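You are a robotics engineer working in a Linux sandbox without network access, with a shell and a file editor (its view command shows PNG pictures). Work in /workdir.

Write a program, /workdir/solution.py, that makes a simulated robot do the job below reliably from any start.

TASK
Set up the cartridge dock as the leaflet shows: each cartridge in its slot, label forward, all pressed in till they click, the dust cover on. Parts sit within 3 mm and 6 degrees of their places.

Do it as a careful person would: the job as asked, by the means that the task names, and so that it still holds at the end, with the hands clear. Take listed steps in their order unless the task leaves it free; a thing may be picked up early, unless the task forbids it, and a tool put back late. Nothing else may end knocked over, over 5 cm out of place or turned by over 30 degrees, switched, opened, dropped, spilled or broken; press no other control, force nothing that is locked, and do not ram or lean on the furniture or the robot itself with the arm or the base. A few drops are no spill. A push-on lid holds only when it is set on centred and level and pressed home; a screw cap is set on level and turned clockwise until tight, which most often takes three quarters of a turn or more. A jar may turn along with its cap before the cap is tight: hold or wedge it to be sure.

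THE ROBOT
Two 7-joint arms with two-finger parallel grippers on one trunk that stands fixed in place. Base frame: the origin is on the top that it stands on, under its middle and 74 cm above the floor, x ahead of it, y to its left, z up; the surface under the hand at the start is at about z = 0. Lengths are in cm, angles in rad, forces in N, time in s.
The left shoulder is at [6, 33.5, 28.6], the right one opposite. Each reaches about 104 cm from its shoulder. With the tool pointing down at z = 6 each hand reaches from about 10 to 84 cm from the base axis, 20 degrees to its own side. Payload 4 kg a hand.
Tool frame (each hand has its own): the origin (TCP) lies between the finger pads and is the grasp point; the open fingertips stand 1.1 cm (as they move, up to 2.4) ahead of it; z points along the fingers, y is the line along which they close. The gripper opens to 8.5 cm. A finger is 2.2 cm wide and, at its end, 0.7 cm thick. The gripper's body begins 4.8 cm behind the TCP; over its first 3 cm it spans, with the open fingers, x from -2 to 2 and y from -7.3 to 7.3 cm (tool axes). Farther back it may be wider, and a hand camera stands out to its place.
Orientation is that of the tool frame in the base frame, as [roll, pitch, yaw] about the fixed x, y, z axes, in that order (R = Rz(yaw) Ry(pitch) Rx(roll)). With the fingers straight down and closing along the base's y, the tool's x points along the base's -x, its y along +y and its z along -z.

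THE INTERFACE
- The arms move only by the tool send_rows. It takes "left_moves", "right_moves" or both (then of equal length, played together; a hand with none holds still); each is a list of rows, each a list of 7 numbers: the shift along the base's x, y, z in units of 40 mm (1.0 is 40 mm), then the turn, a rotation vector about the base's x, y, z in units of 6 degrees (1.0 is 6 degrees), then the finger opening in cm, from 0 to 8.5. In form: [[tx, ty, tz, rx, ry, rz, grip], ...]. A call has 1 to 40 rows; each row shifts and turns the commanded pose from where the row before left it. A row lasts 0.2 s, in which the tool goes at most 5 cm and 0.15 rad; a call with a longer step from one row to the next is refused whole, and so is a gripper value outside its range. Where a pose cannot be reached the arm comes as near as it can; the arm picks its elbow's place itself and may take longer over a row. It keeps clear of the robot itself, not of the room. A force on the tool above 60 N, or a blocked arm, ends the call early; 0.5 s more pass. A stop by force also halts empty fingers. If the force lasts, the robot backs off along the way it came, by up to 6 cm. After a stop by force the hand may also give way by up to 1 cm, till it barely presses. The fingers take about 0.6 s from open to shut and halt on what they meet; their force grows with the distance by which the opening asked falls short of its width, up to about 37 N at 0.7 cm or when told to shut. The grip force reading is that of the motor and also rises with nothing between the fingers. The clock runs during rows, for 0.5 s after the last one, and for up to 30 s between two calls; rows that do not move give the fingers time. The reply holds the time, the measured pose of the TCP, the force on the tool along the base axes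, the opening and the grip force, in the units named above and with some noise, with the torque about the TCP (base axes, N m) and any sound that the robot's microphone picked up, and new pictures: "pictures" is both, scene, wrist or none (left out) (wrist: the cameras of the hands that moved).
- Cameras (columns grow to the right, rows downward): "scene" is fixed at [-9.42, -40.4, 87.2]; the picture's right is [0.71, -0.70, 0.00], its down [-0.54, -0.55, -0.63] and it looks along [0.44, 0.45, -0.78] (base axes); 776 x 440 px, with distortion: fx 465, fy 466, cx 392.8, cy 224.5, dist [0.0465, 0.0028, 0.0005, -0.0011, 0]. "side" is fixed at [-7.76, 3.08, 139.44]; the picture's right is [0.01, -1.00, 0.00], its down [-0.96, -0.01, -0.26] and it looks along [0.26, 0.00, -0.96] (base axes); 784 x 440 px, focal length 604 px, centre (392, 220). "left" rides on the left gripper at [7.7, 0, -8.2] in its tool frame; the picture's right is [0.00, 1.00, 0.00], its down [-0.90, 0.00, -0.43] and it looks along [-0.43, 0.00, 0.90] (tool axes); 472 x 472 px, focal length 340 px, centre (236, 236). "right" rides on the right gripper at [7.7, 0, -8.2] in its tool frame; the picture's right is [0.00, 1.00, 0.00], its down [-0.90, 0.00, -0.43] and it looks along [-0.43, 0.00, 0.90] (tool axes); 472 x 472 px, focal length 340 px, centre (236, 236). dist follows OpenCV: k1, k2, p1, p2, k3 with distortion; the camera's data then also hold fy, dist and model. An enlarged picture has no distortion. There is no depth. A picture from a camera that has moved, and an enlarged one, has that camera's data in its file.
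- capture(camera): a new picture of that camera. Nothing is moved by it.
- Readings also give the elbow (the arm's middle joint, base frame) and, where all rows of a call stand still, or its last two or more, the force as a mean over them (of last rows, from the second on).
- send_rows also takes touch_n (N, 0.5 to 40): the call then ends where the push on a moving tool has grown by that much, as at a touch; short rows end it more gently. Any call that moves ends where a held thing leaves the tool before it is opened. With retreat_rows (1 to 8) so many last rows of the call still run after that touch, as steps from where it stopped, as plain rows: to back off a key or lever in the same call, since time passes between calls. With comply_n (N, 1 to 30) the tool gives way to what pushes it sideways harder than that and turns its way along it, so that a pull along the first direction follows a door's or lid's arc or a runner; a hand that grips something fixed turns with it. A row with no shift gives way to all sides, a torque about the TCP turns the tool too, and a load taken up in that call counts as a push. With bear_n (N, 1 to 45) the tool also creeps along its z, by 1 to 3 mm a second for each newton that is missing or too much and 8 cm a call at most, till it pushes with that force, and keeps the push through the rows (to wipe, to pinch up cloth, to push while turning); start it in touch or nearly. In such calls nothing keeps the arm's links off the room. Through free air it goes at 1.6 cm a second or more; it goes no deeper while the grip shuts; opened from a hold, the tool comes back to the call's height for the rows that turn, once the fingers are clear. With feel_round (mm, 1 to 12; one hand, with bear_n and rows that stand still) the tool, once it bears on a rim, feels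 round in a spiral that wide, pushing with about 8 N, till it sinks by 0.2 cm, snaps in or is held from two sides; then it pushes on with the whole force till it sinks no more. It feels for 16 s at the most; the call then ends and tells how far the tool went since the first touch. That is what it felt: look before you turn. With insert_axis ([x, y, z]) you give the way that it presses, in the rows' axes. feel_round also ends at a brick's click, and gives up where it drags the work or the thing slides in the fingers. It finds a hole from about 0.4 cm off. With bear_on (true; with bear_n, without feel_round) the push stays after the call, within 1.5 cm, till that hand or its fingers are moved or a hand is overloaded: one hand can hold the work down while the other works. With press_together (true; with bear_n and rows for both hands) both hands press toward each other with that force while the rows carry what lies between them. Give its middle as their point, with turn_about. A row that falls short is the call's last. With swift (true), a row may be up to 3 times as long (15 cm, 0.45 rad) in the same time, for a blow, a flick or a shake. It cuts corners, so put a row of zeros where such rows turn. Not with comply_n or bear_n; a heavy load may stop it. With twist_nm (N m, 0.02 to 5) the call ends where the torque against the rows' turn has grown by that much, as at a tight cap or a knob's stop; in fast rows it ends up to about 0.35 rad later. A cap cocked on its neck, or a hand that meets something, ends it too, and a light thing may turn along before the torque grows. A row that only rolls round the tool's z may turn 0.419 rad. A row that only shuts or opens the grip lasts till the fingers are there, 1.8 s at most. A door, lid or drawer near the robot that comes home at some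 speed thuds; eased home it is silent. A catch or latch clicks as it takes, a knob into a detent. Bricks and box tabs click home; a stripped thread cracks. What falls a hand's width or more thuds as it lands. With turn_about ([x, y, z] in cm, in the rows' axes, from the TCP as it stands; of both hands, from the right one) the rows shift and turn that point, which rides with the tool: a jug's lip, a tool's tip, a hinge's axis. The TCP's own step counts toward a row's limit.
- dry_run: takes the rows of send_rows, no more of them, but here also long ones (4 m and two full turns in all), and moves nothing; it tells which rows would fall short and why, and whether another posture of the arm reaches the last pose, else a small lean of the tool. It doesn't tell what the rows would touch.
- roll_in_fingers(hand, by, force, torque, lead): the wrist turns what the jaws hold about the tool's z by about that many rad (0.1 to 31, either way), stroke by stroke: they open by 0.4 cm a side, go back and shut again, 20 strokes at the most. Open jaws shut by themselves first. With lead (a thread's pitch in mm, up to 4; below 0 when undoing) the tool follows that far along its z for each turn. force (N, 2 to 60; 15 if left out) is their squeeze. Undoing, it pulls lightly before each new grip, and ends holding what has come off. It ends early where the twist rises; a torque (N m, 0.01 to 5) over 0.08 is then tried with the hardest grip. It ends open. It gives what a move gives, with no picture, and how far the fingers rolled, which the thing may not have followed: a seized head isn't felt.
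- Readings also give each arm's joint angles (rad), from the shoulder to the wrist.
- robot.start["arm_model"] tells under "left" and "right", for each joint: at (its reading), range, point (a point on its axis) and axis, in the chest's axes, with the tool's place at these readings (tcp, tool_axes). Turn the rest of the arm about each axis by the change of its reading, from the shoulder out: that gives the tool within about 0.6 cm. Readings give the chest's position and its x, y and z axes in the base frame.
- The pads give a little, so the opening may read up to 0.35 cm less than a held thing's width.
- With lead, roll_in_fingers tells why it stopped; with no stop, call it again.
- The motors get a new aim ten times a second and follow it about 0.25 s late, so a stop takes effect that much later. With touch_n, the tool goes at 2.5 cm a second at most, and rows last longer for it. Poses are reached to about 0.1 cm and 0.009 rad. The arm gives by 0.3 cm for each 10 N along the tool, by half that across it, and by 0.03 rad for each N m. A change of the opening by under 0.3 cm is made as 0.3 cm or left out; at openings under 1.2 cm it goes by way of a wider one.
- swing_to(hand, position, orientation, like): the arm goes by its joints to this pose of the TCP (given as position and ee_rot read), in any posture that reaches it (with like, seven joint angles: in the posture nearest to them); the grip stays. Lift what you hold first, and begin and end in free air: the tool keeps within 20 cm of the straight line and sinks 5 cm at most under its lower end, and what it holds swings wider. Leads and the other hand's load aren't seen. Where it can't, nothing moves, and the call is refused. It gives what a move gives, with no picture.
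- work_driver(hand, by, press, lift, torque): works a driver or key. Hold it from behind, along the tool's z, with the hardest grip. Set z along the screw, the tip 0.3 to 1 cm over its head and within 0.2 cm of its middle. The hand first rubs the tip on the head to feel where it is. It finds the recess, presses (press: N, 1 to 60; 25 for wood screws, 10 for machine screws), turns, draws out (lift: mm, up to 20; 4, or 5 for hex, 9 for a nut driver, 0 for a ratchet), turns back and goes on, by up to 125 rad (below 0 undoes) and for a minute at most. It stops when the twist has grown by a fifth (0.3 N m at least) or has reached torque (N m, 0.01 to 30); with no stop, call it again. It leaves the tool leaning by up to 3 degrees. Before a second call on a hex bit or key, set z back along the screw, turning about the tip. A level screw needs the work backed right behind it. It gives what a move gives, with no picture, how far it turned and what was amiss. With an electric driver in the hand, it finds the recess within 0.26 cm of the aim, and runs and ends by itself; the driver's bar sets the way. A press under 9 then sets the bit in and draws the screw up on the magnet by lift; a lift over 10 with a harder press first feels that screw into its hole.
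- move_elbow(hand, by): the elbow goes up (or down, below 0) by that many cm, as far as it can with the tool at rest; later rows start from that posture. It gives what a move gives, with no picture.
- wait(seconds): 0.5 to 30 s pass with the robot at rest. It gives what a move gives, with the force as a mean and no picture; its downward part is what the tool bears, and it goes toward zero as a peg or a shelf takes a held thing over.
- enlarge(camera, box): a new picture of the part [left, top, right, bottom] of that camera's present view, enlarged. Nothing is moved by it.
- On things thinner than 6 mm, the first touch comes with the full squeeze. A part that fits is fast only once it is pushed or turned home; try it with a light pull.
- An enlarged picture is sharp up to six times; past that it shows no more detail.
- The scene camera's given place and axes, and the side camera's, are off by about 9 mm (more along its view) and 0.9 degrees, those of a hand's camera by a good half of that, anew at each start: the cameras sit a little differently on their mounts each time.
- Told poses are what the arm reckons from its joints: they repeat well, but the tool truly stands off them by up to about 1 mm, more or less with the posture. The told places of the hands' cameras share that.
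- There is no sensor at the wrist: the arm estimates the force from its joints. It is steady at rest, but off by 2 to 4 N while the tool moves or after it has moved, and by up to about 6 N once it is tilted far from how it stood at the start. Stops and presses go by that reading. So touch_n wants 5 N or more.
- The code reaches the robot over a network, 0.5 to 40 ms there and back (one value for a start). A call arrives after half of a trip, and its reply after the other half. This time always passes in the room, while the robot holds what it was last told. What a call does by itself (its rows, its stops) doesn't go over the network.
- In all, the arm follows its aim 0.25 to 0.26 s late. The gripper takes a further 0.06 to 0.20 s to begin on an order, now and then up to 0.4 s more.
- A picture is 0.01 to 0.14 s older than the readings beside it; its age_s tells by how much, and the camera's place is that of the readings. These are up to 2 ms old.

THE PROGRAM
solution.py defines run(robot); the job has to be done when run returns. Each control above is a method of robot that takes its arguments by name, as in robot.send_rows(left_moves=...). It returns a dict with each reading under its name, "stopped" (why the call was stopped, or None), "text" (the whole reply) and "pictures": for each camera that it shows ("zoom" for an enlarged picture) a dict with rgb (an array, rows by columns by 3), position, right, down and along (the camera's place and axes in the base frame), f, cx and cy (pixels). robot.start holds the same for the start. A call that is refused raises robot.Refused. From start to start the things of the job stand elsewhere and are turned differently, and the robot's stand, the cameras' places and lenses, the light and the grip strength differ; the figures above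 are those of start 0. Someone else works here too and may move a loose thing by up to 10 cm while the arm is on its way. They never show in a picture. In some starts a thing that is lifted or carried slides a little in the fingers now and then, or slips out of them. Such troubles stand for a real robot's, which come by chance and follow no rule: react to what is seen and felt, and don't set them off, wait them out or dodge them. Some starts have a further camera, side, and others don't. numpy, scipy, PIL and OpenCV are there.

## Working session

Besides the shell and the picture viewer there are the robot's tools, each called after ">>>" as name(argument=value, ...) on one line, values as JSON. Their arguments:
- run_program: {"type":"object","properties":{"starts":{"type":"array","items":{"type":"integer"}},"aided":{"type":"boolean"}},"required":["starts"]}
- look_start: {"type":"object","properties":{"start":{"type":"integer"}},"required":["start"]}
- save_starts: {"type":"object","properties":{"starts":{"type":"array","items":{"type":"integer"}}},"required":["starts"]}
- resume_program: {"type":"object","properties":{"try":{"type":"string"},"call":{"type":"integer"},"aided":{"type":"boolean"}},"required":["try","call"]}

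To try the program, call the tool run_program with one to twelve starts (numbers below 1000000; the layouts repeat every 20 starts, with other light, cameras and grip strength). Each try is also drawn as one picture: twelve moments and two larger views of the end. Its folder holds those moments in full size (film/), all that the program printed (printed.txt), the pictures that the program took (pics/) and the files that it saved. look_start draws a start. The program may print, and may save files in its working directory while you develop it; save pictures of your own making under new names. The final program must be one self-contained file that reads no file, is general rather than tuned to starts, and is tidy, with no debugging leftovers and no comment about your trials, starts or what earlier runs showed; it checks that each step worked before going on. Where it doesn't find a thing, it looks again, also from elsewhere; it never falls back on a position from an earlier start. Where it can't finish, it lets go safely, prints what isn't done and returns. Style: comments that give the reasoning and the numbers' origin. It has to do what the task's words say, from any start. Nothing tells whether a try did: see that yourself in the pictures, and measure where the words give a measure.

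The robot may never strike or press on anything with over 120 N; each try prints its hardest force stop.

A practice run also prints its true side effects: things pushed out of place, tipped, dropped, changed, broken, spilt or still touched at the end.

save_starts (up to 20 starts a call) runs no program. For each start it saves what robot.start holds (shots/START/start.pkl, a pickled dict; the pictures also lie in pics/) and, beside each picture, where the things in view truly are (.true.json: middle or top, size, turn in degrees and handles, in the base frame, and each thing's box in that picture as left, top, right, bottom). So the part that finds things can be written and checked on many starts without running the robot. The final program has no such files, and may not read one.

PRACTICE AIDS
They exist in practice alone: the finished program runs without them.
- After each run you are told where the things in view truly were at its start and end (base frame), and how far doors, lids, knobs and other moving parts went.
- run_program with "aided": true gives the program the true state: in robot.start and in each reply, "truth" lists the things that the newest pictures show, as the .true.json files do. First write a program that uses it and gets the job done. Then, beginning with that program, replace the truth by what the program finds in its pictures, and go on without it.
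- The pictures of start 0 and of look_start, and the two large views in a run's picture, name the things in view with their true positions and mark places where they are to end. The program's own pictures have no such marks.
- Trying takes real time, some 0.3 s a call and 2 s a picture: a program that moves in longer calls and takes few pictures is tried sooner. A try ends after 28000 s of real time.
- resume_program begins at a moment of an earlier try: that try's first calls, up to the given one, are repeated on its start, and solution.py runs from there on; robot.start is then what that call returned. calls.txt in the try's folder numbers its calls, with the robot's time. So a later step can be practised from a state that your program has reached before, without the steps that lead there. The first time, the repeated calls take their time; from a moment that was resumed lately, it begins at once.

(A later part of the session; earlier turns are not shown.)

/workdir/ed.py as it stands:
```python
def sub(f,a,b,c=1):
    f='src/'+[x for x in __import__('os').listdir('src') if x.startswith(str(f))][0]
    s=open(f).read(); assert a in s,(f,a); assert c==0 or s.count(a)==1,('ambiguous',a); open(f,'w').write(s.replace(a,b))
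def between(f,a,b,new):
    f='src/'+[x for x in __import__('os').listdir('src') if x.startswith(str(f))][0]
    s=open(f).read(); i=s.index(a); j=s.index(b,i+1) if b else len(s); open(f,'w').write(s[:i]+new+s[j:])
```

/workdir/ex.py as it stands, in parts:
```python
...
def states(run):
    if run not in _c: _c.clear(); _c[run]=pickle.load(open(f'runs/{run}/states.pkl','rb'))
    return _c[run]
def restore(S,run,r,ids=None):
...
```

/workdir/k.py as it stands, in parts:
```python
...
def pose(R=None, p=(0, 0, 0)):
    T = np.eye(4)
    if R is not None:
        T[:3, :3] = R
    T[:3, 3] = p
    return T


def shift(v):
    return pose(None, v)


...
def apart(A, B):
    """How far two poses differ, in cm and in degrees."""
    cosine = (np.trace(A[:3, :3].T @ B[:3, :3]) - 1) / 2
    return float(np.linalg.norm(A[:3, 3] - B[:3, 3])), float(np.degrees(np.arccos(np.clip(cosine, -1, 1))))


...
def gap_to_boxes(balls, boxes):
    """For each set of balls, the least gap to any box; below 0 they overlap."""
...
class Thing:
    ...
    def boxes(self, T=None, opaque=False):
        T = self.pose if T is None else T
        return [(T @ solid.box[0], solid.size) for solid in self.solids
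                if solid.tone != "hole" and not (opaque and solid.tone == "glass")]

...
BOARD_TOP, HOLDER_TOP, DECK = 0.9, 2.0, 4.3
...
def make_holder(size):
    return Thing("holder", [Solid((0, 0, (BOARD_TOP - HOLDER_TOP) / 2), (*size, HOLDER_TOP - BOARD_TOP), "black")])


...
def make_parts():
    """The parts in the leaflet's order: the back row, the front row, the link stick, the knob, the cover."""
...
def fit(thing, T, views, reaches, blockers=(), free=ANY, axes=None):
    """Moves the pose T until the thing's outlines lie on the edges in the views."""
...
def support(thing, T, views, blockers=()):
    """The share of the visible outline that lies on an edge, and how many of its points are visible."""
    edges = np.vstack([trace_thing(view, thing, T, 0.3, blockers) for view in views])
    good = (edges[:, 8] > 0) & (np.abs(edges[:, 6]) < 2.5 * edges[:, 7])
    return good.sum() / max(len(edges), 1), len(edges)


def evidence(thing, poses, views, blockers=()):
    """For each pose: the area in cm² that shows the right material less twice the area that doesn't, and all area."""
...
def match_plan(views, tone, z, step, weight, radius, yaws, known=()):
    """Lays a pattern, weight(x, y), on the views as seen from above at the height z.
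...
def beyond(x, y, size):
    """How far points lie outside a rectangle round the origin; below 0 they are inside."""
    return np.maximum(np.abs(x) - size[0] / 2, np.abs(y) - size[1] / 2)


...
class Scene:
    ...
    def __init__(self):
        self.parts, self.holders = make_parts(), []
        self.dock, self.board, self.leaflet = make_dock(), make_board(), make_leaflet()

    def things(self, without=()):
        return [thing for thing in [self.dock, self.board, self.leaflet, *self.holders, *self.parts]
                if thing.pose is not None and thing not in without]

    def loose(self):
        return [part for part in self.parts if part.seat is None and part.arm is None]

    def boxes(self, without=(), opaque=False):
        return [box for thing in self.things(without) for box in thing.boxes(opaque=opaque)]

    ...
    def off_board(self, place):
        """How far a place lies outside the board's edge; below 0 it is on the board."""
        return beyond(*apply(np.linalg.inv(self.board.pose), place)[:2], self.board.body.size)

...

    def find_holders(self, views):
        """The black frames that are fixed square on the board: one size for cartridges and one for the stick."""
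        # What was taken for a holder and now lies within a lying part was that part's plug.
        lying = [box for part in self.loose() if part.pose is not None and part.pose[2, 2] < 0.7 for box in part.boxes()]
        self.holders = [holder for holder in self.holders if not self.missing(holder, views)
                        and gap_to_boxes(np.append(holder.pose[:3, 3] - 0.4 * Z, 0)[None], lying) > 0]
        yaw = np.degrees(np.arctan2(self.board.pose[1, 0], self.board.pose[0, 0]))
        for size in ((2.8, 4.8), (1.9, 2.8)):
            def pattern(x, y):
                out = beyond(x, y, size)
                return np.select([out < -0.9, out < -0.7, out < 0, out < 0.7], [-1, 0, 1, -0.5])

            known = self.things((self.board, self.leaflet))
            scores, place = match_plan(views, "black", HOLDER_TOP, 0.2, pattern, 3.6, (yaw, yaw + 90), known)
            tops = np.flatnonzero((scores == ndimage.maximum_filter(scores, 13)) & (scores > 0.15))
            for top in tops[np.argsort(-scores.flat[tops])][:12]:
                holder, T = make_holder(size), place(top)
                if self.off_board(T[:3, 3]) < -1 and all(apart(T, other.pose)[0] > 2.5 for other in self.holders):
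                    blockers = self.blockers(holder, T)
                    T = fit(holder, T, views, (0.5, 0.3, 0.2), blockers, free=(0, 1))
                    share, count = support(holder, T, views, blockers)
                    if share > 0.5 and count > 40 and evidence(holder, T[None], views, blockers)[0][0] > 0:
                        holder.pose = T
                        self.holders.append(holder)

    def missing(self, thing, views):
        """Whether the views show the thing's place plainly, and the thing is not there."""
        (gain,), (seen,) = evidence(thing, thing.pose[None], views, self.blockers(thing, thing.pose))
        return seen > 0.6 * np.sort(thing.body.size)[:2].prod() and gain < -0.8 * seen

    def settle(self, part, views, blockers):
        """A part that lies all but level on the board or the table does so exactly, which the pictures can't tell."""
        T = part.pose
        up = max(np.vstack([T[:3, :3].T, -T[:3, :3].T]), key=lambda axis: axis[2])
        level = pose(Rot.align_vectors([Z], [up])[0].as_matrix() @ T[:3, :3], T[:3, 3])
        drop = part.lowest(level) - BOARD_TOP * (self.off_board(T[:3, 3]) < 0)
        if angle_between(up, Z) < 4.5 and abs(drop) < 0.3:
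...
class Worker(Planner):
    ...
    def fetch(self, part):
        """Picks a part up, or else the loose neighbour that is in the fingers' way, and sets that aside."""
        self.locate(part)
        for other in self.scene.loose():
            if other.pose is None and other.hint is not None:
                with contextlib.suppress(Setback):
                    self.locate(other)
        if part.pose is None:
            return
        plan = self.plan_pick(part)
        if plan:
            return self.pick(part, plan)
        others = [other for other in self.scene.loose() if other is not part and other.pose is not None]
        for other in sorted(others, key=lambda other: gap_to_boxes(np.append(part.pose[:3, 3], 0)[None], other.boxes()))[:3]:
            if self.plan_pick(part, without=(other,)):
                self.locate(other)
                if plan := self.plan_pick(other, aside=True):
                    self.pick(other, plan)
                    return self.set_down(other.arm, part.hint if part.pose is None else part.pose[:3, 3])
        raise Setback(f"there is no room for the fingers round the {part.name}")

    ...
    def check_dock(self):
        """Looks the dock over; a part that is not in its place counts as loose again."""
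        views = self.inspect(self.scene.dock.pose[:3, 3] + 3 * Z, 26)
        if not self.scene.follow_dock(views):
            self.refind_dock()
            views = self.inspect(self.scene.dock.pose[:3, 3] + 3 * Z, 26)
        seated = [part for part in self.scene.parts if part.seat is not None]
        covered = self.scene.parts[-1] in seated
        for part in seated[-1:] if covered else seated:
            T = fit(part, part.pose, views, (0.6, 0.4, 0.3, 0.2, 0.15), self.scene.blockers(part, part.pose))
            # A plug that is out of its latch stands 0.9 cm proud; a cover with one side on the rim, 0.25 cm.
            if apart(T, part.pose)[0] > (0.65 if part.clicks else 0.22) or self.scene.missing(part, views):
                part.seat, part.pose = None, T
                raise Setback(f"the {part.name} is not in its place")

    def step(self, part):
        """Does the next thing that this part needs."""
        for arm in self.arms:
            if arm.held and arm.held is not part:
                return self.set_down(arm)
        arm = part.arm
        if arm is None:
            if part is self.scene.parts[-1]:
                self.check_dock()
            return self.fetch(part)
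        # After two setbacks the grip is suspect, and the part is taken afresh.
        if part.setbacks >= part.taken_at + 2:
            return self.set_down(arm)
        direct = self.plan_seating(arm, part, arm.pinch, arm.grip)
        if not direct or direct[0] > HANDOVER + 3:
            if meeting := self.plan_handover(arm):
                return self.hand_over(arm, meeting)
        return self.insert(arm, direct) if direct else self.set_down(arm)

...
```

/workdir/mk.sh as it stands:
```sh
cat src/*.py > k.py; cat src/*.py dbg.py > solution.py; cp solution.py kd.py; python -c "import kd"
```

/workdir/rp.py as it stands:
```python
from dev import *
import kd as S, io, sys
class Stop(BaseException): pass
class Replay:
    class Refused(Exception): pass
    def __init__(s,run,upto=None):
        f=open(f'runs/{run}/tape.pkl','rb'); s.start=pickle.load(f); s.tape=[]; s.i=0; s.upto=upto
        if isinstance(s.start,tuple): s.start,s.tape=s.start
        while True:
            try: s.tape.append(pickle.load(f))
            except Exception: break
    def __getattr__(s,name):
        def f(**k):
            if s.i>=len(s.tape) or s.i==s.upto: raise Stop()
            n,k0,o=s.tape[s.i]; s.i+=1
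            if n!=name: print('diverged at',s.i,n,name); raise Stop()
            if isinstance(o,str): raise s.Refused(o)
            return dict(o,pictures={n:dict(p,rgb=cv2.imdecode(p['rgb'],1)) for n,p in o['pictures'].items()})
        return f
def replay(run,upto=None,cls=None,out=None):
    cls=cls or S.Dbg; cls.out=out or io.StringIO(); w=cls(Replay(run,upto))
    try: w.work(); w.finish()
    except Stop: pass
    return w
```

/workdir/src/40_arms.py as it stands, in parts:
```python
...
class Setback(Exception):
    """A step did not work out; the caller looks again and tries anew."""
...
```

```bash
cd /workdir; python - <<'E'
from ed import *
between(60,'    def find_holders','    def missing','''    def find_holders(self, views):
        """The black frames that are fixed square on the board: one size for cartridges and one for the stick."""
        # The knob, and the plug of a lying part, can pass for a holder; a standing part has its plug in one.
        filled = [box for part in self.loose() if part.pose is not None
                  for box in part.boxes()[:1 if part.pose[2, 2] > 0.7 else None]]

        def vacant(T):
            return gap_to_boxes(np.append(T[:3, 3] - 0.4 * Z, 0)[None], filled) > 0

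        def plain(thing, T, blockers):
            T = fit(thing, T, views, (0.5, 0.3, 0.2), blockers, free=(0, 1))
            share, count = support(thing, T, views, blockers)
            return share * (count > 40 and evidence(thing, T[None], views, blockers)[0][0] > 0), T

        self.holders = [holder for holder in self.holders if vacant(holder.pose) and not self.missing(holder, views)]
        yaw = np.degrees(np.arctan2(self.board.pose[1, 0], self.board.pose[0, 0]))
        for size in ((2.8, 4.8), (1.9, 2.8)):
            def pattern(x, y):
                out = beyond(x, y, size)
                return np.select([out < -0.9, out < -0.7, out < 0, out < 0.7], [-1, 0, 1, -0.5])

            known = self.things((self.board, self.leaflet))
            scores, place = match_plan(views, "black", HOLDER_TOP, 0.2, pattern, 3.6, (yaw, yaw + 90), known)
            tops = np.flatnonzero((scores == ndimage.maximum_filter(scores, 13)) & (scores > 0.15))
            for top in tops[np.argsort(-scores.flat[tops])][:12]:
                holder, T = make_holder(size), place(top)
                if (vacant(T) and self.off_board(T[:3, 3]) < -1
                        and all(apart(T, other.pose)[0] > 2.5 for other in self.holders)):
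                    blockers = self.blockers(holder, T)
                    share, holder.pose = plain(holder, T, blockers)
                    rival = plain(self.knob, shift(-0.2 * Z) @ T, blockers)[0]
                    self.dbg.append((size, T[:2,3].round(1).tolist(), round(share,2), round(rival,2)))
                    if share > max(0.5, rival):
                        self.holders.append(holder)

''')
sub(60,'''        self.parts, self.holders = make_parts(), []
''','''        self.parts, self.holders = make_parts(), []
        self.knob, self.cover = self.parts[-2:]; self.dbg = []
''')
E
sh mk.sh; cat > d10.py <<'E'
from ex import *
import k as S
for run in sys.argv[1:]:
  out=[]
  for r in states(run)['recs']:
    if r['kind']!='review': continue
    w,V,P=restore(S,run,r); sc=w.scene
    if sc.knob.seat is not None or sc.knob.pose is None: continue
    kp=sc.knob.pose[:2,3]; sc.knob.pose=None; sc.holders=[]
    sc.find_holders(V)
    out+=[('KNOB' if np.linalg.norm(kp-d[1])<2 else 'small' if d[0][0]<2 else 'big',d[2],d[3]) for d in sc.dbg if d[2]>0.35]
  print(run,{k:[(float(a),float(b)) for c,a,b in out if c==k][:14] for k in('KNOB','small','big')})
E
python d10.py 016_start32 015_start21 015_start23 015_start25 015_start26 015_start29 015_start30 014_start20 014_start22 014_start24
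```

```text
016_start32 {'KNOB': [(0.48, 0.91), (0.37, 0.98)], 'small': [(0.89, 0.24), (0.94, 0.32), (0.43, 0.32), (0.75, 0.37), (0.64, 0.17), (0.67, 0.0), (0.64, 0.2), (0.62, 0.27), (0.62, 0.22), (0.62, 0.27), (0.64, 0.24), (0.64, 0.22)], 'big': [(0.83, 0.0), (0.62, 0.17), (0.61, 0.15), (0.68, 0.15), (0.39, 0.17), (0.44, 0.0), (0.82, 0.0), (0.94, 0.19), (0.89, 0.2), (0.85, 0.22), (0.58, 0.0), (0.74, 0.18), (0.88, 0.0), (0.73, 0.24)]}
015_start21 {'KNOB': [], 'small': [(0.64, 0.2), (0.62, 0.33), (0.82, 0.47)], 'big': [(0.71, 0.16), (0.79, 0.2), (0.77, 0.44), (0.56, 0.0), (0.66, 0.0), (0.69, 0.0), (0.7, 0.0), (0.8, 0.0), (0.55, 0.22), (0.81, 0.19), (0.92, 0.0), (0.76, 0.0), (0.73, 0.17), (0.87, 0.0)]}
015_start23 {'KNOB': [], 'small': [(0.89, 0.45), (0.48, 0.3), (0.47, 0.22), (0.41, 0.0), (0.37, 0.0), (0.66, 0.0), (0.74, 0.3), (0.86, 0.24), (0.8, 0.0), (0.63, 0.34), (0.41, 0.48), (0.66, 0.28)], 'big': [(0.7, 0.18), (0.69, 0.15), (0.39, 0.35), (0.68, 0.0), (0.37, 0.0), (0.94, 0.25), (0.96, 0.19), (0.65, 0.0), (0.36, 0.2), (0.71, 0.0), (0.77, 0.0), (0.85, 0.0), (0.66, 0.0), (0.78, 0.2)]}
015_start25 {'KNOB': [], 'small': [(0.85, 0.3), (0.91, 0.54), (0.89, 0.35), (0.82, 0.21), (0.64, 0.28)], 'big': [(0.82, 0.22), (0.81, 0.43), (0.69, 0.0), (0.65, 0.09), (0.73, 0.14), (0.74, 0.13), (0.66, 0.12), (0.75, 0.0), (0.85, 0.0), (0.85, 0.21), (0.7, 0.0), (0.56, 0.0), (0.77, 0.0), (0.75, 0.0)]}
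015_start26 {'KNOB': [], 'small': [(0.55, 0.34), (0.46, 0.0), (0.8, 0.3), (0.63, 0.27)], 'big': [(0.81, 0.25), (0.75, 0.0), (0.72, 0.1), (0.46, 0.33), (0.58, 0.0), (0.94, 0.17), (0.86, 0.38), (0.89, 0.0), (0.81, 0.13), (0.73, 0.18), (0.79, 0.0), (0.81, 0.18), (0.74, 0.22), (0.72, 0.17)]}
015_start29 {'KNOB': [], 'small': [(0.7, 0.27), (0.49, 0.21), (0.38, 0.3), (0.38, 0.0), (0.49, 0.25), (0.69, 0.25), (0.38, 0.0), (0.67, 0.0)], 'big': [(0.62, 0.0), (0.72, 0.1), (0.87, 0.32), (0.87, 0.17), (0.51, 0.0), (0.57, 0.0), (0.76, 0.15), (0.67, 0.21), (0.41, 0.0), (0.45, 0.0), (0.8, 0.0), (0.92, 0.0), (0.86, 0.29), (0.92, 0.33)]}
015_start30 {'KNOB': [], 'small': [(0.76, 0.0), (0.46, 0.1), (0.6, 0.29), (0.89, 0.36)], 'big': [(0.88, 0.0), (0.83, 0.0), (0.86, 0.22), (0.8, 0.14), (0.79, 0.17), (0.73, 0.21), (0.88, 0.17), (0.95, 0.21), (0.59, 0.14), (0.78, 0.23), (0.78, 0.18), (0.79, 0.0), (0.63, 0.0), (0.89, 0.14)]}
014_start20 {'KNOB': [], 'small': [(0.75, 0.35), (0.81, 0.31), (0.82, 0.29), (0.8, 0.26), (0.75, 0.27), (0.65, 0.36)], 'big': [(0.76, 0.14), (0.75, 0.14), (0.69, 0.0), (0.68, 0.11), (0.71, 0.21), (0.8, 0.21), (0.63, 0.15), (0.92, 0.17), (0.97, 0.22), (0.68, 0.0), (0.75, 0.0), (0.73, 0.0), (0.82, 0.0), (0.76, 0.0)]}
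014_start22 {'KNOB': [], 'small': [(0.82, 0.32), (0.89, 0.32), (0.38, 0.09), (0.42, 0.0), (0.52, 0.17), (0.52, 0.0)], 'big': [(0.83, 0.0), (0.76, 0.25), (0.75, 0.25), (0.63, 0.0), (0.78, 0.0), (0.81, 0.0), (0.76, 0.0), (0.7, 0.0), (0.61, 0.0), (0.84, 0.21), (0.82, 0.18), (0.69, 0.0), (0.85, 0.23), (0.7, 0.11)]}
014_start24 {'KNOB': [], 'small': [(0.58, 0.36), (0.38, 0.3), (0.41, 0.26), (0.76, 0.28)], 'big': [(0.78, 0.0), (0.85, 0.19), (0.53, 0.14), (0.68, 0.16), (0.85, 0.0), (0.79, 0.0), (0.52, 0.34), (0.78, 0.0), (0.77, 0.23), (0.73, 0.0), (0.93, 0.0), (0.8, 0.2), (0.82, 0.0), (0.71, 0.0)]}
```

```bash
cd /workdir; python - <<'E'
from ed import *
sub(60,'''; self.dbg = []''','')
sub(60,'''                    rival = plain(self.knob, shift(-0.2 * Z) @ T, blockers)[0]
                    self.dbg.append((size, T[:2,3].round(1).tolist(), round(share,2), round(rival,2)))
                    if share > max(0.5, rival):
''','''                    if share > 0.5 and share > plain(self.knob, shift(-0.2 * Z) @ T, blockers)[0]:
''')
sub(90,'self.scene.parts[-1] in seated','self.scene.cover in seated')
sub(90,'part is self.scene.parts[-1]','part is self.scene.cover')
sub(90,'''        raise Setback(f"there is no room for the fingers round the {part.name}")''','''        # The holders round it are looked for afresh, in case one of them was a shadow.
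        self.scene.holders = [holder for holder in self.scene.holders if apart(holder.pose, part.pose)[0] > 8]
        raise Setback(f"there is no room for the fingers round the {part.name}")''')
E
sh mk.sh; cat src/40_arms.py
```

```text
# ----------------------------------------------------------------------------- moving the arms
LEVERS = np.array([60, 60, 36, 48, 30, 30, 15])     # about how far, in cm, a radian of each joint moves the hand


class Setback(Exception):
    """A step did not work out; the caller looks again and tries anew."""


class Refusal(Setback):
    """The robot refused a call, and nothing has moved."""


class Arm:
    """One arm: its readings, its last orders and what it holds."""

    def __init__(self, name, start):
        self.name = name
        self.side = 1 if name == "left" else -1
        self.chain = Chain(start["arm_model"][name], pose(np.array(start["chest axes"]).T, start["chest position"]))
        self.foot = np.array(string_of_balls(self.chain.base + 2 * Z, self.chain.base + 24 * Z, 5.2, 9))
        self.offset = np.zeros(3)   # from the tool's told place to its true one
        self.opening = 8.5
        self.mount = np.eye(4)      # from the camera's told pose to its true one
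        self.white = np.ones(3)     # the colour that this camera shows for white
        self.held = None            # the part in the fingers
        self.pinch = None           # the faces by which it is held
        self.grip = None            # the tool's pose in that part's frame
        self.way_out = None         # the pose to back out to while the hand is among things
        self.other = None
        self.read(start)

    def read(self, reply):
        def value(key):
            return np.array(reply[f"{self.name}_{key}"], float)

        self.tool = pose(Rot.from_euler("xyz", value("ee_rot")).as_matrix(), value("position") + self.offset)
        self.q, self.force, self.gap = value("joint angles"), value("contact_force"), float(value("finger_gap"))
        if self.held:
            self.held.pose = self.tool @ np.linalg.inv(self.grip)

    def correct(self, change):
        """Takes in that the arm truly stands this much off its told place."""
        self.offset = self.offset + change
        self.chain.points = self.chain.points + change
        self.chain.tool, self.tool = shift(change) @ self.chain.tool, shift(change) @ self.tool

    def balls(self, q=None, opening=None):
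        """The links and the hand, in the postures q."""
        tool, joints, _ = self.chain.forward(self.q[None] if q is None else q)
        return link_balls(joints), place_balls(tool, hand_balls(round(self.gap if opening is None else opening, 1)))

    def body(self, q=None, opening=None):
        """All balls of the arm in one posture."""
        links, hand = self.balls(None if q is None else q[None], opening)
        return np.vstack([self.foot, links[0], hand[0]])

    def behind_fingers(self, q):
        """The arm without its fingers, for checks that have to come close to those."""
        links, hand = self.balls(q[None])
        return np.vstack([self.foot, links[0], hand[0, 2 * FINGER_BALLS:]])

    def load(self, q):
        tool = self.chain.forward(q)[0]
        return place_balls(tool @ np.linalg.inv(self.grip), self.held.balls)


class Mover:
    """Plans and runs the arms' moves, clear of the room, of each other and of what is on the table."""

    def __init__(self, robot, obstacles):
        self.robot = robot
        self.obstacles = obstacles
        self.left, self.right = self.arms = [Arm(name, robot.start) for name in ("left", "right")]
        self.left.other, self.right.other = self.right, self.left
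        self.random = np.random.default_rng(0)

    def call(self, control, **arguments):
        try:
            reply = getattr(self.robot, control)(**arguments)
        except self.robot.Refused as refusal:
            raise Refusal(f"{control} was refused: {refusal}") from None
        if "left_position" in reply:
            for arm in self.arms:
                arm.read(reply)
        for arm in self.arms:
            # The pads give by up to 0.35 cm; fingers that are closer still have lost their hold.
            if arm.held and arm.gap < arm.pinch.width - 0.4:
                part, arm.held = arm.held, None
                part.arm, part.pose, part.hint = None, None, part.pose[:3, 3] * [1, 1, 0] + 2 * Z
                raise Setback(f"the {part.name} slipped out of the {arm.name} hand")
        return reply

    @staticmethod
    def rest_posture(arm):
        """Upper arm upright and hand high, so that the other hand reaches the table under it."""
        q = np.array([0.35 * arm.side, -0.3, 0, 1.5, 0, 1.6, 0]) * arm.chain.signs
        q[6] = np.clip(arm.q[6], -2.6, 2.6)
        if abs(arm.q[4]) > np.pi / 2:       # a wrist that is flipped over stays so
            q[4:6] = 2.9 * np.sign(arm.q[4]), -q[5]
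        return q

    def room_gap(self, arm, q, other=None, opening=None):
        """The least gap between the arm and the room, the mast, its own foot or the other arm."""
        links, hand = arm.balls(q, opening)
        hand = hand[:, COARSE]
        both = np.concatenate([links, hand], axis=1)
        around = np.vstack([MAST, arm.other.body() if other is None else other])
        own = [gap_to_balls(balls, np.vstack([arm.foot, upper])) for balls, upper in zip(hand, links[:, :7])]
        return np.min([gap_to_boxes(both, ROOM), gap_to_balls(both, around), own,
                       gap_to_boxes(links, self.obstacles(arm)) - 1], axis=0)

    def free_gap(self, arm, q, other=None, opening=None):
        """As room_gap, and the hand and its load have to clear the things on the table by 1 cm more."""
        boxes = self.obstacles(arm)
        gap = np.minimum(self.room_gap(arm, q, other, opening), gap_to_boxes(arm.balls(q, opening)[1], boxes) - 1)
        if arm.held:
            load = arm.load(q)
            around = np.vstack([MAST, arm.foot, arm.other.body() if other is None else other])
            gap = np.min([gap, gap_to_boxes(load, boxes + ROOM) - 0.5, gap_to_balls(load, around)], axis=0)
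        return gap

    def effort(self, arm, q, start=None):
        """What a posture costs: the way there, joints near their stops and an upper arm that leans back."""
        way = np.abs(q - (arm.q if start is None else start))
        return (way.max(axis=1) + 0.15 * way.sum(axis=1) + 6 * np.maximum(0.3 - arm.chain.slack(q), 0)
                + 4 * np.maximum(-q[:, 1] - 0.1, 0) + np.maximum(np.abs(q[:, 0]) - 1.5, 0))

    def posture(self, arm, goal, other=None, margin=2.5):
        """The cheapest posture in free air for a tool pose, with its cost, or None."""
        q = arm.chain.solve(goal)
        cost = self.effort(arm, q)
        for batch in np.array_split(np.argsort(cost)[:16], 4):
            if len(batch):
                free = batch[self.free_gap(arm, q[batch], other) > margin]
                if len(free):
                    return q[free[0]], cost[free[0]]
        return None

    def reach_in(self, arm, goal, away, opening, other=None, start=None, margin=0.8):
        """Postures for a straight move between goal and goal shifted by away: (outer, inner, cost) or None."""
        inner = arm.chain.solve(goal)
        inner = inner[np.argsort(self.effort(arm, inner, start))[:18]]
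        if not len(inner):
            return None
        q, gap, sound = inner, self.room_gap(arm, inner, other, opening), np.ones(len(inner), bool)
        for share in (1 / 3, 2 / 3, 1):
            before = q
            q, arrived = arm.chain.refine(q, shift(share * np.asarray(away)) @ goal, steps=4)
            sound &= arrived & (arm.chain.slack(q) > 0.06) & (np.abs(q - before).max(axis=1) < 0.35)
            gap = np.minimum(gap, self.room_gap(arm, q, other, opening))
        cost = (self.effort(arm, q, start) + 0.7 * np.maximum(3 - gap, 0)
                + 6 * np.maximum(0.25 - arm.chain.slack(inner), 0))
        cost[~sound | (gap < margin)] = np.inf
        best = cost.argmin()
        return (q[best], inner[best], cost[best]) if np.isfinite(cost[best]) else None

    def low_ways(self, arm, goal):
        """Ways on which the fingertips go all but straight while the joints bring the hand round, the lowest first."""
        start, end = arm.chain.forward(np.array([arm.q, goal]))[0][:, :3, 3]
        count = int(max(np.abs(goal - arm.q).max() / 0.6, np.linalg.norm(end - start) / 10)) + 2
        share = np.linspace(0, 1, count + 1)[1:-1, None]
        arch = np.sin(np.pi * share)
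        for attempt in range(120):
            stray = self.random.normal(0, min(max(attempt - 4, 0) / 40, 1), 9)
            q = arm.q + share * (goal - arm.q) + arch * 0.5 * stray[:7]
            height = attempt % 5 * (1.5 + attempt / 50)
            places = start + share * (end - start) + arch * 4 * np.append(stray[7:], 0) + np.sqrt(arch) * height * Z
            q, arrived = arm.chain.refine(q, np.array([shift(place) for place in places]), turned=False)
            if arrived.all() and arm.chain.slack(q).min() > 0.08:
                yield [arm.q, *q, goal]

    def route(self, arm, goal):
        """Postures to pass through to the goal, or None.

        Where no plain way is free, two trees of free ways grow from the ends till they meet.
        """
        ends = list(zip((arm.q, goal), self.free_gap(arm, np.array([arm.q, goal]))))

        def advance(a, b):
            """The last free posture on the straight way from a to b; b itself if all of the way is free."""
            way = np.linspace(a, b, int(np.abs(b - a) @ LEVERS / 3) + 3)
            for first in range(1, len(way), 12):
                q = way[first:first + 12]
                # An end of the way may lie closer to things than the 2 cm that are kept in between.
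                need = np.min([np.minimum(gap - 0.3 + 2 * np.abs(q - end).max(axis=1), 2) for end, gap in ends], axis=0)
                blocked = self.free_gap(arm, q) < need
                if blocked.any():
                    return way[max(first + blocked.argmax() - 2, 0)]
            return b

        def grow(tree, target):
            """A tree is a list of ways from its root; the one that ends nearest to the target is carried on."""
            way = min(tree, key=lambda way: np.linalg.norm((way[-1] - target) * LEVERS))
            tree.append(way + [advance(way[-1], target)])
            return tree[-1]

        def shorten(way):
            last = next(i for i in range(len(way) - 1, 0, -1) if i == 1 or advance(way[0], way[i]) is way[i])
            return [way[0]] + (shorten(way[last:]) if last < len(way) - 1 else [way[-1]])

        def cost(way):
            height = arm.chain.forward(np.array(way))[0][:, 2, 3].max()
            return np.abs(np.diff(way, axis=0)).max(axis=1).sum() + 0.3 * len(way) + (height / 3 if arm.held else 0)

        # A load always goes low: what slips out then falls no more than a hand's length, and stays on the table.
        if not arm.held and advance(arm.q, goal) is goal:
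            return [arm.q, goal]
        for way in self.low_ways(arm, goal):
            if all(advance(a, b) is b for a, b in itertools.pairwise(way)):
                return way if arm.held else shorten(way)
        trees, found = ([[arm.q]], [[goal]]), []
        for attempt in range(400 if ends[1][1] > -1.5 else 0):
            side = attempt % 2
            target = arm.q + self.random.uniform() * (goal - arm.q) + self.random.normal(0, min(0.2 + attempt / 150, 0.9), 7)
            first = grow(trees[side], np.clip(target, arm.chain.low + 0.1, arm.chain.high - 0.1))
            second = grow(trees[1 - side], first[-1])
            if second[-1] is first[-1]:
                found.append(shorten((first + second[-2::-1])[::1 - 2 * side]))
            if len(found) > 4:
                break
        return min(found, key=cost, default=None)

    def travel(self, arm, goal):
        """Goes by the joints to a posture, if there is a clear way. Tells whether it got there."""
        stops = self.route(arm, goal)
        return stops is not None and all(self.swing_leg(arm, a, b) for a, b in itertools.pairwise(stops))

    def swing(self, arm, goal):
        if not self.travel(arm, goal):
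            raise Setback(f"the {arm.name} arm finds no clear way")

    def swing_leg(self, arm, a, b):
        """One straight piece of a way by the joints. Tells whether the robot went along with it."""
        if np.abs(b - a).max() < 0.004:
            return True
        tools = arm.chain.forward(np.linspace(a, b, 9))[0]
        path = tools[:, :3, 3]
        # swing_to allows 20 cm of bulge and 5 cm of sag; well within that it goes straight by the joints.
        if (np.linalg.norm(path - np.linspace(path[0], path[-1], 9), axis=1).max() < 14
                and path[:, 2].min() > path[[0, -1], 2].min() - 3.5):
            try:
                reply = self.call("swing_to", hand=arm.name, position=(path[-1] - arm.offset).tolist(), like=b.tolist(),
                                  orientation=Rot.from_matrix(tools[-1, :3, :3]).as_euler("xyz").tolist())
                return self.arrived(arm, tools[-1], reply)
            except Refusal:     # it wants a wide berth round a load; short pieces of the way can go by rows
                if np.abs(b - a).max() < 0.2:
                    return self.arrived(arm, tools[-1], self.rows(arm, tools[-1]))
        return self.swing_leg(arm, a, (a + b) / 2) and self.swing_leg(arm, (a + b) / 2, b)

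    def rest(self, arm):
        if np.abs(arm.q - self.rest_posture(arm)).max() > 0.3:
            self.swing(arm, self.rest_posture(arm))

    def rows(self, arm, goal=None, opening=None, step=2.0, still=0, **options):
        """A straight move at step cm a row, then some still rows; gives the robot's reply."""
        goal = arm.tool if goal is None else goal
        arm.opening = arm.opening if opening is None else float(np.clip(opening, 0, 8.5))
        way = goal[:3, 3] - arm.tool[:3, 3]
        spin = np.degrees(Rot.from_matrix(goal[:3, :3] @ arm.tool[:3, :3].T).as_rotvec())
        count = int(min(np.ceil(max(np.linalg.norm(way) / step, np.linalg.norm(spin) / 5) - 1e-3), 40 - still))
        # A row counts shifts in units of 4 cm and turns in units of 6 degrees.
        moves = [[*(way / count / 4).tolist(), *(spin / count / 6).tolist(), arm.opening] for _ in range(count)]
        moves += [[0, 0, 0, 0, 0, 0, arm.opening]] * max(still, 1 - count)
        return self.call("send_rows", **{f"{arm.name}_moves": moves}, **options)

    def line(self, arm, goal, step=2.0, **options):
        """A straight move that has to arrive."""
        if not self.arrived(arm, goal, self.rows(arm, goal, step=step, **options)):
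            raise Setback(f"the {arm.name} hand fell short of its goal")

    @staticmethod
    def arrived(arm, goal, reply):
        distance, angle = apart(arm.tool, goal)
        if reply["stopped"] and distance > 0.45:
            raise Setback(f"the {arm.name} hand met something {distance:.1f} cm before its goal")
        return distance < 0.7 and angle < 4

    def fingers(self, arm, opening):
        if abs(opening - arm.opening) > 0.01:
            self.rows(arm, opening=opening, still=2)
```

>>> run_program(starts=[40,41,22,43,44,45,46,47,50,52], aided=true)

```text
start 40: the program ran to its end; ended at 1035 s after 606 calls; force stops 0; side effects: none; picture: runs/017_start40/film.png
truly, at the start (base frame, cm): dust cover middle [39.8, 39.5, 4.3], turned -153.0 degrees; purple design cartridge middle [23.7, 35.4, 1.7], turned 174.0 degrees; yellow design cartridge middle [34.9, -14.0, 1.7], turned -32.0 degrees; green design cartridge middle [28.4, 23.4, 1.7], turned 159.0 degrees; red design cartridge middle [25.2, -20.5, 1.7], turned 2.0 degrees; blue design cartridge middle [12.3, 18.7, 0.8], turned 128.0 degrees; orange design cartridge middle [17.3, -1.6, 1.7], turned 158.0 degrees; link stick middle [22.0, 8.0, 3.2], turned -90.0 degrees; selector knob middle [20.1, -30.5, 0.9], turned -14.0 degrees; dock leaflet middle [60.1, 8.3, 13.3], turned -90.0 degrees; cartridge dock middle [36.0, 8.0, 3.2], turned -90.0 degrees; blue project board middle [32.5, 8.0, 1.0], turned -90.0 degrees
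truly, at the end (base frame, cm): dust cover middle [36.0, 10.4, 7.7], turned 90.0 degrees; purple design cartridge middle [38.3, 15.8, 5.7], turned -90.0 degrees; yellow design cartridge middle [38.3, 10.4, 5.7], turned -90.0 degrees; green design cartridge middle [38.3, 5.0, 5.7], turned -90.0 degrees; red design cartridge middle [33.7, 15.8, 5.7], turned -90.0 degrees; blue design cartridge middle [33.7, 10.4, 5.7], turned -90.0 degrees; orange design cartridge middle [33.7, 5.0, 5.7], turned -90.0 degrees; link stick middle [39.0, -1.4, 5.2], turned -90.0 degrees; selector knob middle [33.2, -1.4, 5.3], turned -29.0 degrees
undone [] setbacks [1, 0, 0, 0, 0, 0, 0, 0, 0] time 1035 cpu 59

start 41: the program ran to its end; ended at 3062 s after 1872 calls; force stops 0; side effects: none; picture: runs/017_start41/film.png
truly, at the start (base frame, cm): dust cover middle [44.0, 34.6, 4.3], turned -80.0 degrees; purple design cartridge middle [18.0, -6.5, 1.7], turned -177.0 degrees; yellow design cartridge middle [28.2, -23.4, 1.7], turned 93.0 degrees; green design cartridge middle [27.2, 25.0, 3.7], turned -167.0 degrees; red design cartridge middle [13.8, 15.5, 1.1], turned 93.0 degrees; blue design cartridge middle [24.1, -0.2, 1.7], turned -58.0 degrees; orange design cartridge middle [13.7, -21.1, 1.2], turned 121.0 degrees; link stick middle [22.0, 3.0, 3.2], turned -90.0 degrees; selector knob middle [17.9, -33.9, 0.9], turned -131.0 degrees; dock leaflet middle [60.2, 1.0, 13.3], turned -90.0 degrees; cartridge dock middle [36.0, 3.0, 3.2], turned -90.0 degrees; blue project board middle [32.5, 3.0, 1.0], turned -90.0 degrees
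truly, at the end (base frame, cm): dust cover middle [44.0, 34.6, 4.3], turned -80.0 degrees; purple design cartridge middle [38.3, 10.8, 5.7], turned -90.0 degrees; yellow design cartridge middle [38.3, 5.4, 5.7], turned -90.0 degrees; green design cartridge middle [38.3, 0.0, 5.7], turned -90.0 degrees; red design cartridge middle [33.7, 10.8, 5.7], turned -90.0 degrees; blue design cartridge middle [33.7, 5.4, 5.7], turned -91.0 degrees; orange design cartridge middle [23.3, 30.0, 1.7], turned 90.0 degrees; link stick middle [22.0, 3.0, 3.2], turned -90.0 degrees; selector knob middle [17.9, -33.9, 0.9], turned -131.0 degrees
undone ['orange cartridge', 'link stick', 'knob', 'dust cover'] setbacks [0, 0, 0, 0, 0, 13, 0, 0, 0] time 3062 cpu 222

start 22: the program ran to its end; ended at 1213 s after 758 calls; force stops 0; side effects: none; picture: runs/017_start22/film.png
truly, at the start (base frame, cm): dust cover middle [41.0, 30.5, 4.3], turned -90.0 degrees; purple design cartridge middle [26.4, 34.8, 1.7], turned -95.0 degrees; yellow design cartridge middle [27.3, -17.5, 1.7], turned 111.0 degrees; green design cartridge middle [50.1, 35.1, 1.3], turned -88.0 degrees; red design cartridge middle [18.3, 14.5, 1.7], turned 180.0 degrees; blue design cartridge middle [23.5, 28.7, 3.7], turned 152.0 degrees; orange design cartridge middle [19.3, 5.0, 1.7], turned -93.0 degrees; link stick middle [22.0, 8.0, 3.2], turned -90.0 degrees; selector knob middle [19.2, -25.8, 1.5], turned -141.0 degrees; dock leaflet middle [59.5, 8.0, 13.3], turned -90.0 degrees; cartridge dock middle [36.0, 8.0, 3.2], turned -90.0 degrees; blue project board middle [32.5, 8.0, 1.0], turned -90.0 degrees
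truly, at the end (base frame, cm): dust cover middle [36.0, 10.5, 7.7], turned -90.0 degrees; purple design cartridge middle [38.3, 15.8, 5.7], turned -90.0 degrees; yellow design cartridge middle [38.3, 10.4, 5.7], turned -90.0 degrees; green design cartridge middle [38.3, 5.0, 5.7], turned -90.0 degrees; red design cartridge middle [33.7, 15.8, 5.7], turned -90.0 degrees; blue design cartridge middle [33.7, 10.4, 5.7], turned -90.0 degrees; orange design cartridge middle [33.7, 5.0, 5.7], turned -90.0 degrees; link stick middle [39.0, -1.4, 5.2], turned 91.0 degrees; selector knob middle [33.2, -1.4, 5.3], turned -155.0 degrees
undone [] setbacks [0, 0, 1, 1, 0, 1, 1, 0, 0] time 1212 cpu 71

start 43: the program ran to its end; ended at 961 s after 604 calls; force stops 0; side effects: none; picture: runs/017_start43/film.png
truly, at the start (base frame, cm): dust cover middle [47.2, 38.7, 4.0], turned 158.0 degrees; purple design cartridge middle [14.0, 19.3, 1.2], turned -45.0 degrees; yellow design cartridge middle [30.8, -20.8, 1.7], turned -142.0 degrees; green design cartridge middle [30.8, 34.5, 1.7], turned -51.0 degrees; red design cartridge middle [15.1, 0.4, 1.4], turned -100.0 degrees; blue design cartridge middle [26.9, 23.9, 1.7], turned -111.0 degrees; orange design cartridge middle [17.1, 11.7, 1.7], turned -13.0 degrees; link stick middle [22.0, 8.0, 3.2], turned -90.0 degrees; selector knob middle [20.6, -29.9, 0.9], turned 102.0 degrees; dock leaflet middle [59.9, 7.9, 13.3], turned -89.0 degrees; cartridge dock middle [36.0, 8.0, 3.2], turned -90.0 degrees; blue project board middle [32.5, 8.0, 1.0], turned -90.0 degrees
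truly, at the end (base frame, cm): dust cover middle [35.9, 10.4, 7.7], turned 89.0 degrees; purple design cartridge middle [38.3, 15.9, 5.7], turned -91.0 degrees; yellow design cartridge middle [38.2, 10.5, 5.7], turned -92.0 degrees; green design cartridge middle [38.1, 5.1, 5.7], turned -91.0 degrees; red design cartridge middle [33.7, 16.0, 5.7], turned -91.0 degrees; blue design cartridge middle [33.6, 10.6, 5.7], turned -91.0 degrees; orange design cartridge middle [33.5, 5.2, 5.7], turned -91.0 degrees; link stick middle [38.6, -1.4, 5.2], turned -91.0 degrees; selector knob middle [32.8, -1.2, 5.3], turned 72.0 degrees
undone [] setbacks [0, 0, 0, 0, 0, 0, 0, 0, 0] time 961 cpu 57

start 44: the program ran to its end; ended at 1192 s after 716 calls; force stops 0; side effects: none; picture: runs/017_start44/film.png
truly, at the start (base frame, cm): dust cover middle [41.0, 20.5, 4.3], turned -90.0 degrees; purple design cartridge middle [23.3, 24.3, 1.7], turned 105.0 degrees; yellow design cartridge middle [34.5, -31.1, 1.7], turned -76.0 degrees; green design cartridge middle [30.2, 24.4, 1.7], turned 165.0 degrees; red design cartridge middle [18.0, -23.3, 1.7], turned 150.0 degrees; blue design cartridge middle [21.6, 19.1, 3.7], turned -172.0 degrees; orange design cartridge middle [18.5, -3.1, 1.7], turned -179.0 degrees; link stick middle [22.0, -2.0, 3.2], turned -90.0 degrees; selector knob middle [17.5, -33.3, 1.8], turned 83.0 degrees; dock leaflet middle [59.9, 2.5, 13.3], turned -89.0 degrees; cartridge dock middle [36.0, -2.0, 3.2], turned -90.0 degrees; blue project board middle [32.5, -2.0, 1.0], turned -90.0 degrees
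truly, at the end (base frame, cm): dust cover middle [36.1, 0.4, 7.7], turned -90.0 degrees; purple design cartridge middle [38.3, 5.8, 5.7], turned -90.0 degrees; yellow design cartridge middle [38.3, 0.4, 5.7], turned -90.0 degrees; green design cartridge middle [38.3, -5.0, 5.7], turned -90.0 degrees; red design cartridge middle [33.7, 5.8, 5.7], turned -90.0 degrees; blue design cartridge middle [33.7, 0.4, 5.7], turned -90.0 degrees; orange design cartridge middle [33.7, -5.0, 5.7], turned -90.0 degrees; link stick middle [39.0, -11.4, 5.2], turned -90.0 degrees; selector knob middle [33.2, -11.4, 5.3], turned 72.0 degrees
undone [] setbacks [0, 1, 0, 0, 0, 0, 0, 4, 0] time 1192 cpu 70

start 45: the program ran to its end; ended at 1110 s after 677 calls; force stops 0; side effects: none; picture: runs/017_start45/film.png
truly, at the start (base frame, cm): dust cover middle [41.0, 30.5, 4.3], turned -90.0 degrees; purple design cartridge middle [26.2, 16.7, 1.7], turned 166.0 degrees; yellow design cartridge middle [27.5, -2.1, 1.7], turned 0.0 degrees; green design cartridge middle [31.4, 37.3, 1.7], turned 129.0 degrees; red design cartridge middle [18.4, 20.8, 1.7], turned -81.0 degrees; blue design cartridge middle [23.7, 30.0, 1.7], turned -91.0 degrees; orange design cartridge middle [12.8, 7.8, 0.8], turned 86.0 degrees; link stick middle [22.0, 8.0, 3.2], turned -90.0 degrees; selector knob middle [11.7, -21.2, 0.9], turned 52.0 degrees; cartridge dock middle [36.0, 8.0, 3.2], turned -90.0 degrees; blue project board middle [32.5, 8.0, 1.0], turned -90.0 degrees; dock leaflet middle [60.1, 6.9, 13.3], turned -91.0 degrees
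truly, at the end (base frame, cm): dust cover middle [36.0, 10.3, 7.7], turned -90.0 degrees; purple design cartridge middle [38.3, 15.8, 5.7], turned -90.0 degrees; yellow design cartridge middle [38.3, 10.4, 5.7], turned -91.0 degrees; green design cartridge middle [38.3, 5.0, 5.7], turned -90.0 degrees; red design cartridge middle [33.7, 15.8, 5.7], turned -90.0 degrees; blue design cartridge middle [33.7, 10.4, 5.7], turned -90.0 degrees; orange design cartridge middle [33.7, 5.0, 5.7], turned -90.0 degrees; link stick middle [39.0, -1.4, 5.2], turned -90.0 degrees; selector knob middle [33.2, -1.4, 5.3], turned 74.0 degrees
undone [] setbacks [1, 0, 0, 1, 0, 0, 0, 0, 0] time 1110 cpu 61

start 46: the program ran to its end; ended at 1054 s after 641 calls; force stops 0; side effects: none; picture: runs/017_start46/film.png
truly, at the start (base frame, cm): dust cover middle [34.3, 39.2, 4.3], turned -9.0 degrees; purple design cartridge middle [15.9, 18.4, 1.6], turned -122.0 degrees; yellow design cartridge middle [38.9, -14.0, 1.7], turned -75.0 degrees; green design cartridge middle [26.9, 24.3, 1.7], turned 39.0 degrees; red design cartridge middle [25.3, 18.7, 3.7], turned -95.0 degrees; blue design cartridge middle [27.0, 8.4, 1.7], turned 83.0 degrees; orange design cartridge middle [25.2, -24.5, 1.7], turned 161.0 degrees; link stick middle [22.0, 8.0, 3.2], turned -90.0 degrees; selector knob middle [10.7, -19.2, 0.9], turned 16.0 degrees; dock leaflet middle [59.5, 8.0, 13.3], turned -90.0 degrees; cartridge dock middle [36.0, 8.0, 3.2], turned -90.0 degrees; blue project board middle [32.5, 8.0, 1.0], turned -90.0 degrees
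truly, at the end (base frame, cm): dust cover middle [36.0, 10.4, 7.7], turned -90.0 degrees; purple design cartridge middle [38.3, 15.8, 5.7], turned -91.0 degrees; yellow design cartridge middle [38.3, 10.4, 5.7], turned -90.0 degrees; green design cartridge middle [38.3, 5.0, 5.7], turned -90.0 degrees; red design cartridge middle [33.7, 15.9, 5.8], turned -90.0 degrees; blue design cartridge middle [33.7, 10.4, 5.7], turned -91.0 degrees; orange design cartridge middle [33.7, 5.0, 5.7], turned -90.0 degrees; link stick middle [39.0, -1.4, 5.2], turned -90.0 degrees; selector knob middle [33.2, -1.4, 5.3], turned 54.0 degrees
undone [] setbacks [1, 0, 0, 0, 0, 0, 0, 0, 2] time 1054 cpu 61

start 47: the program ran to its end; ended at 949 s after 563 calls; force stops 0; side effects: none; picture: runs/017_start47/film.png
truly, at the start (base frame, cm): dust cover middle [43.0, 39.7, 4.3], turned 74.0 degrees; purple design cartridge middle [18.7, 30.9, 1.7], turned -94.0 degrees; yellow design cartridge middle [33.8, -16.6, 1.7], turned 39.0 degrees; green design cartridge middle [28.4, 31.8, 1.7], turned 93.0 degrees; red design cartridge middle [18.9, -16.3, 1.7], turned 110.0 degrees; blue design cartridge middle [14.8, 20.8, 1.3], turned 59.0 degrees; orange design cartridge middle [24.4, 22.4, 3.7], turned 38.0 degrees; link stick middle [22.0, 8.0, 3.2], turned -90.0 degrees; selector knob middle [16.7, -26.1, 1.4], turned 26.0 degrees; cartridge dock middle [36.0, 8.0, 3.2], turned -90.0 degrees; dock leaflet middle [59.5, 8.0, 13.3], turned -90.0 degrees; blue project board middle [32.5, 8.0, 1.0], turned -90.0 degrees
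truly, at the end (base frame, cm): dust cover middle [36.0, 10.5, 7.7], turned 90.0 degrees; purple design cartridge middle [38.3, 15.8, 5.7], turned -90.0 degrees; yellow design cartridge middle [38.3, 10.4, 5.7], turned -90.0 degrees; green design cartridge middle [38.3, 5.0, 5.7], turned -90.0 degrees; red design cartridge middle [33.7, 15.8, 5.7], turned -90.0 degrees; blue design cartridge middle [33.7, 10.4, 5.7], turned -90.0 degrees; orange design cartridge middle [33.7, 5.0, 5.7], turned -90.0 degrees; link stick middle [39.0, -1.4, 5.2], turned -91.0 degrees; selector knob middle [33.2, -1.4, 5.3], turned 23.0 degrees
undone [] setbacks [0, 0, 0, 0, 0, 0, 0, 0, 0] time 949 cpu 52

start 50: the program ran to its end; ended at 1060 s after 624 calls; force stops 0; side effects: none; picture: runs/017_start50/film.png
truly, at the start (base frame, cm): dust cover middle [41.0, 30.5, 4.3], turned -90.0 degrees; purple design cartridge middle [14.0, -4.6, 1.2], turned 13.0 degrees; yellow design cartridge middle [30.6, -17.4, 1.7], turned 105.0 degrees; green design cartridge middle [29.3, 35.9, 1.7], turned -10.0 degrees; red design cartridge middle [15.6, -9.9, 1.5], turned -76.0 degrees; blue design cartridge middle [15.2, 33.7, 1.4], turned 28.0 degrees; orange design cartridge middle [22.6, 4.3, 1.7], turned 89.0 degrees; link stick middle [22.0, 8.0, 3.2], turned -90.0 degrees; selector knob middle [14.1, -28.6, 0.9], turned 159.0 degrees; cartridge dock middle [36.0, 8.0, 3.2], turned -90.0 degrees; dock leaflet middle [59.5, 8.0, 13.3], turned -90.0 degrees; blue project board middle [32.5, 8.0, 1.0], turned -90.0 degrees
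truly, at the end (base frame, cm): dust cover middle [35.9, 10.3, 7.7], turned -90.0 degrees; purple design cartridge middle [38.3, 15.8, 5.7], turned -90.0 degrees; yellow design cartridge middle [38.3, 10.4, 5.7], turned -90.0 degrees; green design cartridge middle [38.3, 5.0, 5.7], turned -90.0 degrees; red design cartridge middle [33.7, 15.8, 5.7], turned -90.0 degrees; blue design cartridge middle [33.7, 10.4, 5.7], turned -90.0 degrees; orange design cartridge middle [33.7, 5.0, 5.7], turned -90.0 degrees; link stick middle [39.0, -1.4, 5.2], turned -90.0 degrees; selector knob middle [33.2, -1.4, 5.3], turned -172.0 degrees
undone [] setbacks [0, 0, 0, 0, 0, 0, 0, 0, 0] time 1060 cpu 70

start 52: the program ran to its end; ended at 1271 s after 743 calls; force stops 0; side effects: none; picture: runs/017_start52/film.png
truly, at the start (base frame, cm): dust cover middle [39.4, 31.9, 4.3], turned -88.0 degrees; purple design cartridge middle [23.0, 26.1, 1.7], turned 58.0 degrees; yellow design cartridge middle [30.9, -23.8, 1.7], turned -58.0 degrees; green design cartridge middle [30.0, 18.6, 1.7], turned 90.0 degrees; red design cartridge middle [26.7, -6.4, 1.7], turned -84.0 degrees; blue design cartridge middle [12.7, 23.9, 0.8], turned -87.0 degrees; orange design cartridge middle [15.4, -8.4, 1.4], turned 164.0 degrees; link stick middle [22.0, 3.0, 3.2], turned -90.0 degrees; selector knob middle [19.8, -24.6, 1.8], turned -132.0 degrees; dock leaflet middle [59.5, 3.0, 13.3], turned -90.0 degrees; cartridge dock middle [36.0, 3.0, 3.2], turned -90.0 degrees; blue project board middle [32.5, 3.0, 1.0], turned -90.0 degrees
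truly, at the end (base frame, cm): dust cover middle [36.1, 5.3, 7.7], turned -90.0 degrees; purple design cartridge middle [38.3, 10.8, 5.7], turned -90.0 degrees; yellow design cartridge middle [38.3, 5.4, 5.7], turned -90.0 degrees; green design cartridge middle [38.3, 0.0, 5.7], turned -90.0 degrees; red design cartridge middle [33.7, 10.8, 5.7], turned -90.0 degrees; blue design cartridge middle [33.7, 5.4, 5.7], turned -90.0 degrees; orange design cartridge middle [33.7, 0.0, 5.7], turned -90.0 degrees; link stick middle [39.0, -6.4, 5.2], turned -90.0 degrees; selector knob middle [33.2, -6.4, 5.3], turned -97.0 degrees
undone [] setbacks [2, 0, 2, 0, 3, 0, 0, 0, 0] time 1271 cpu 72
```

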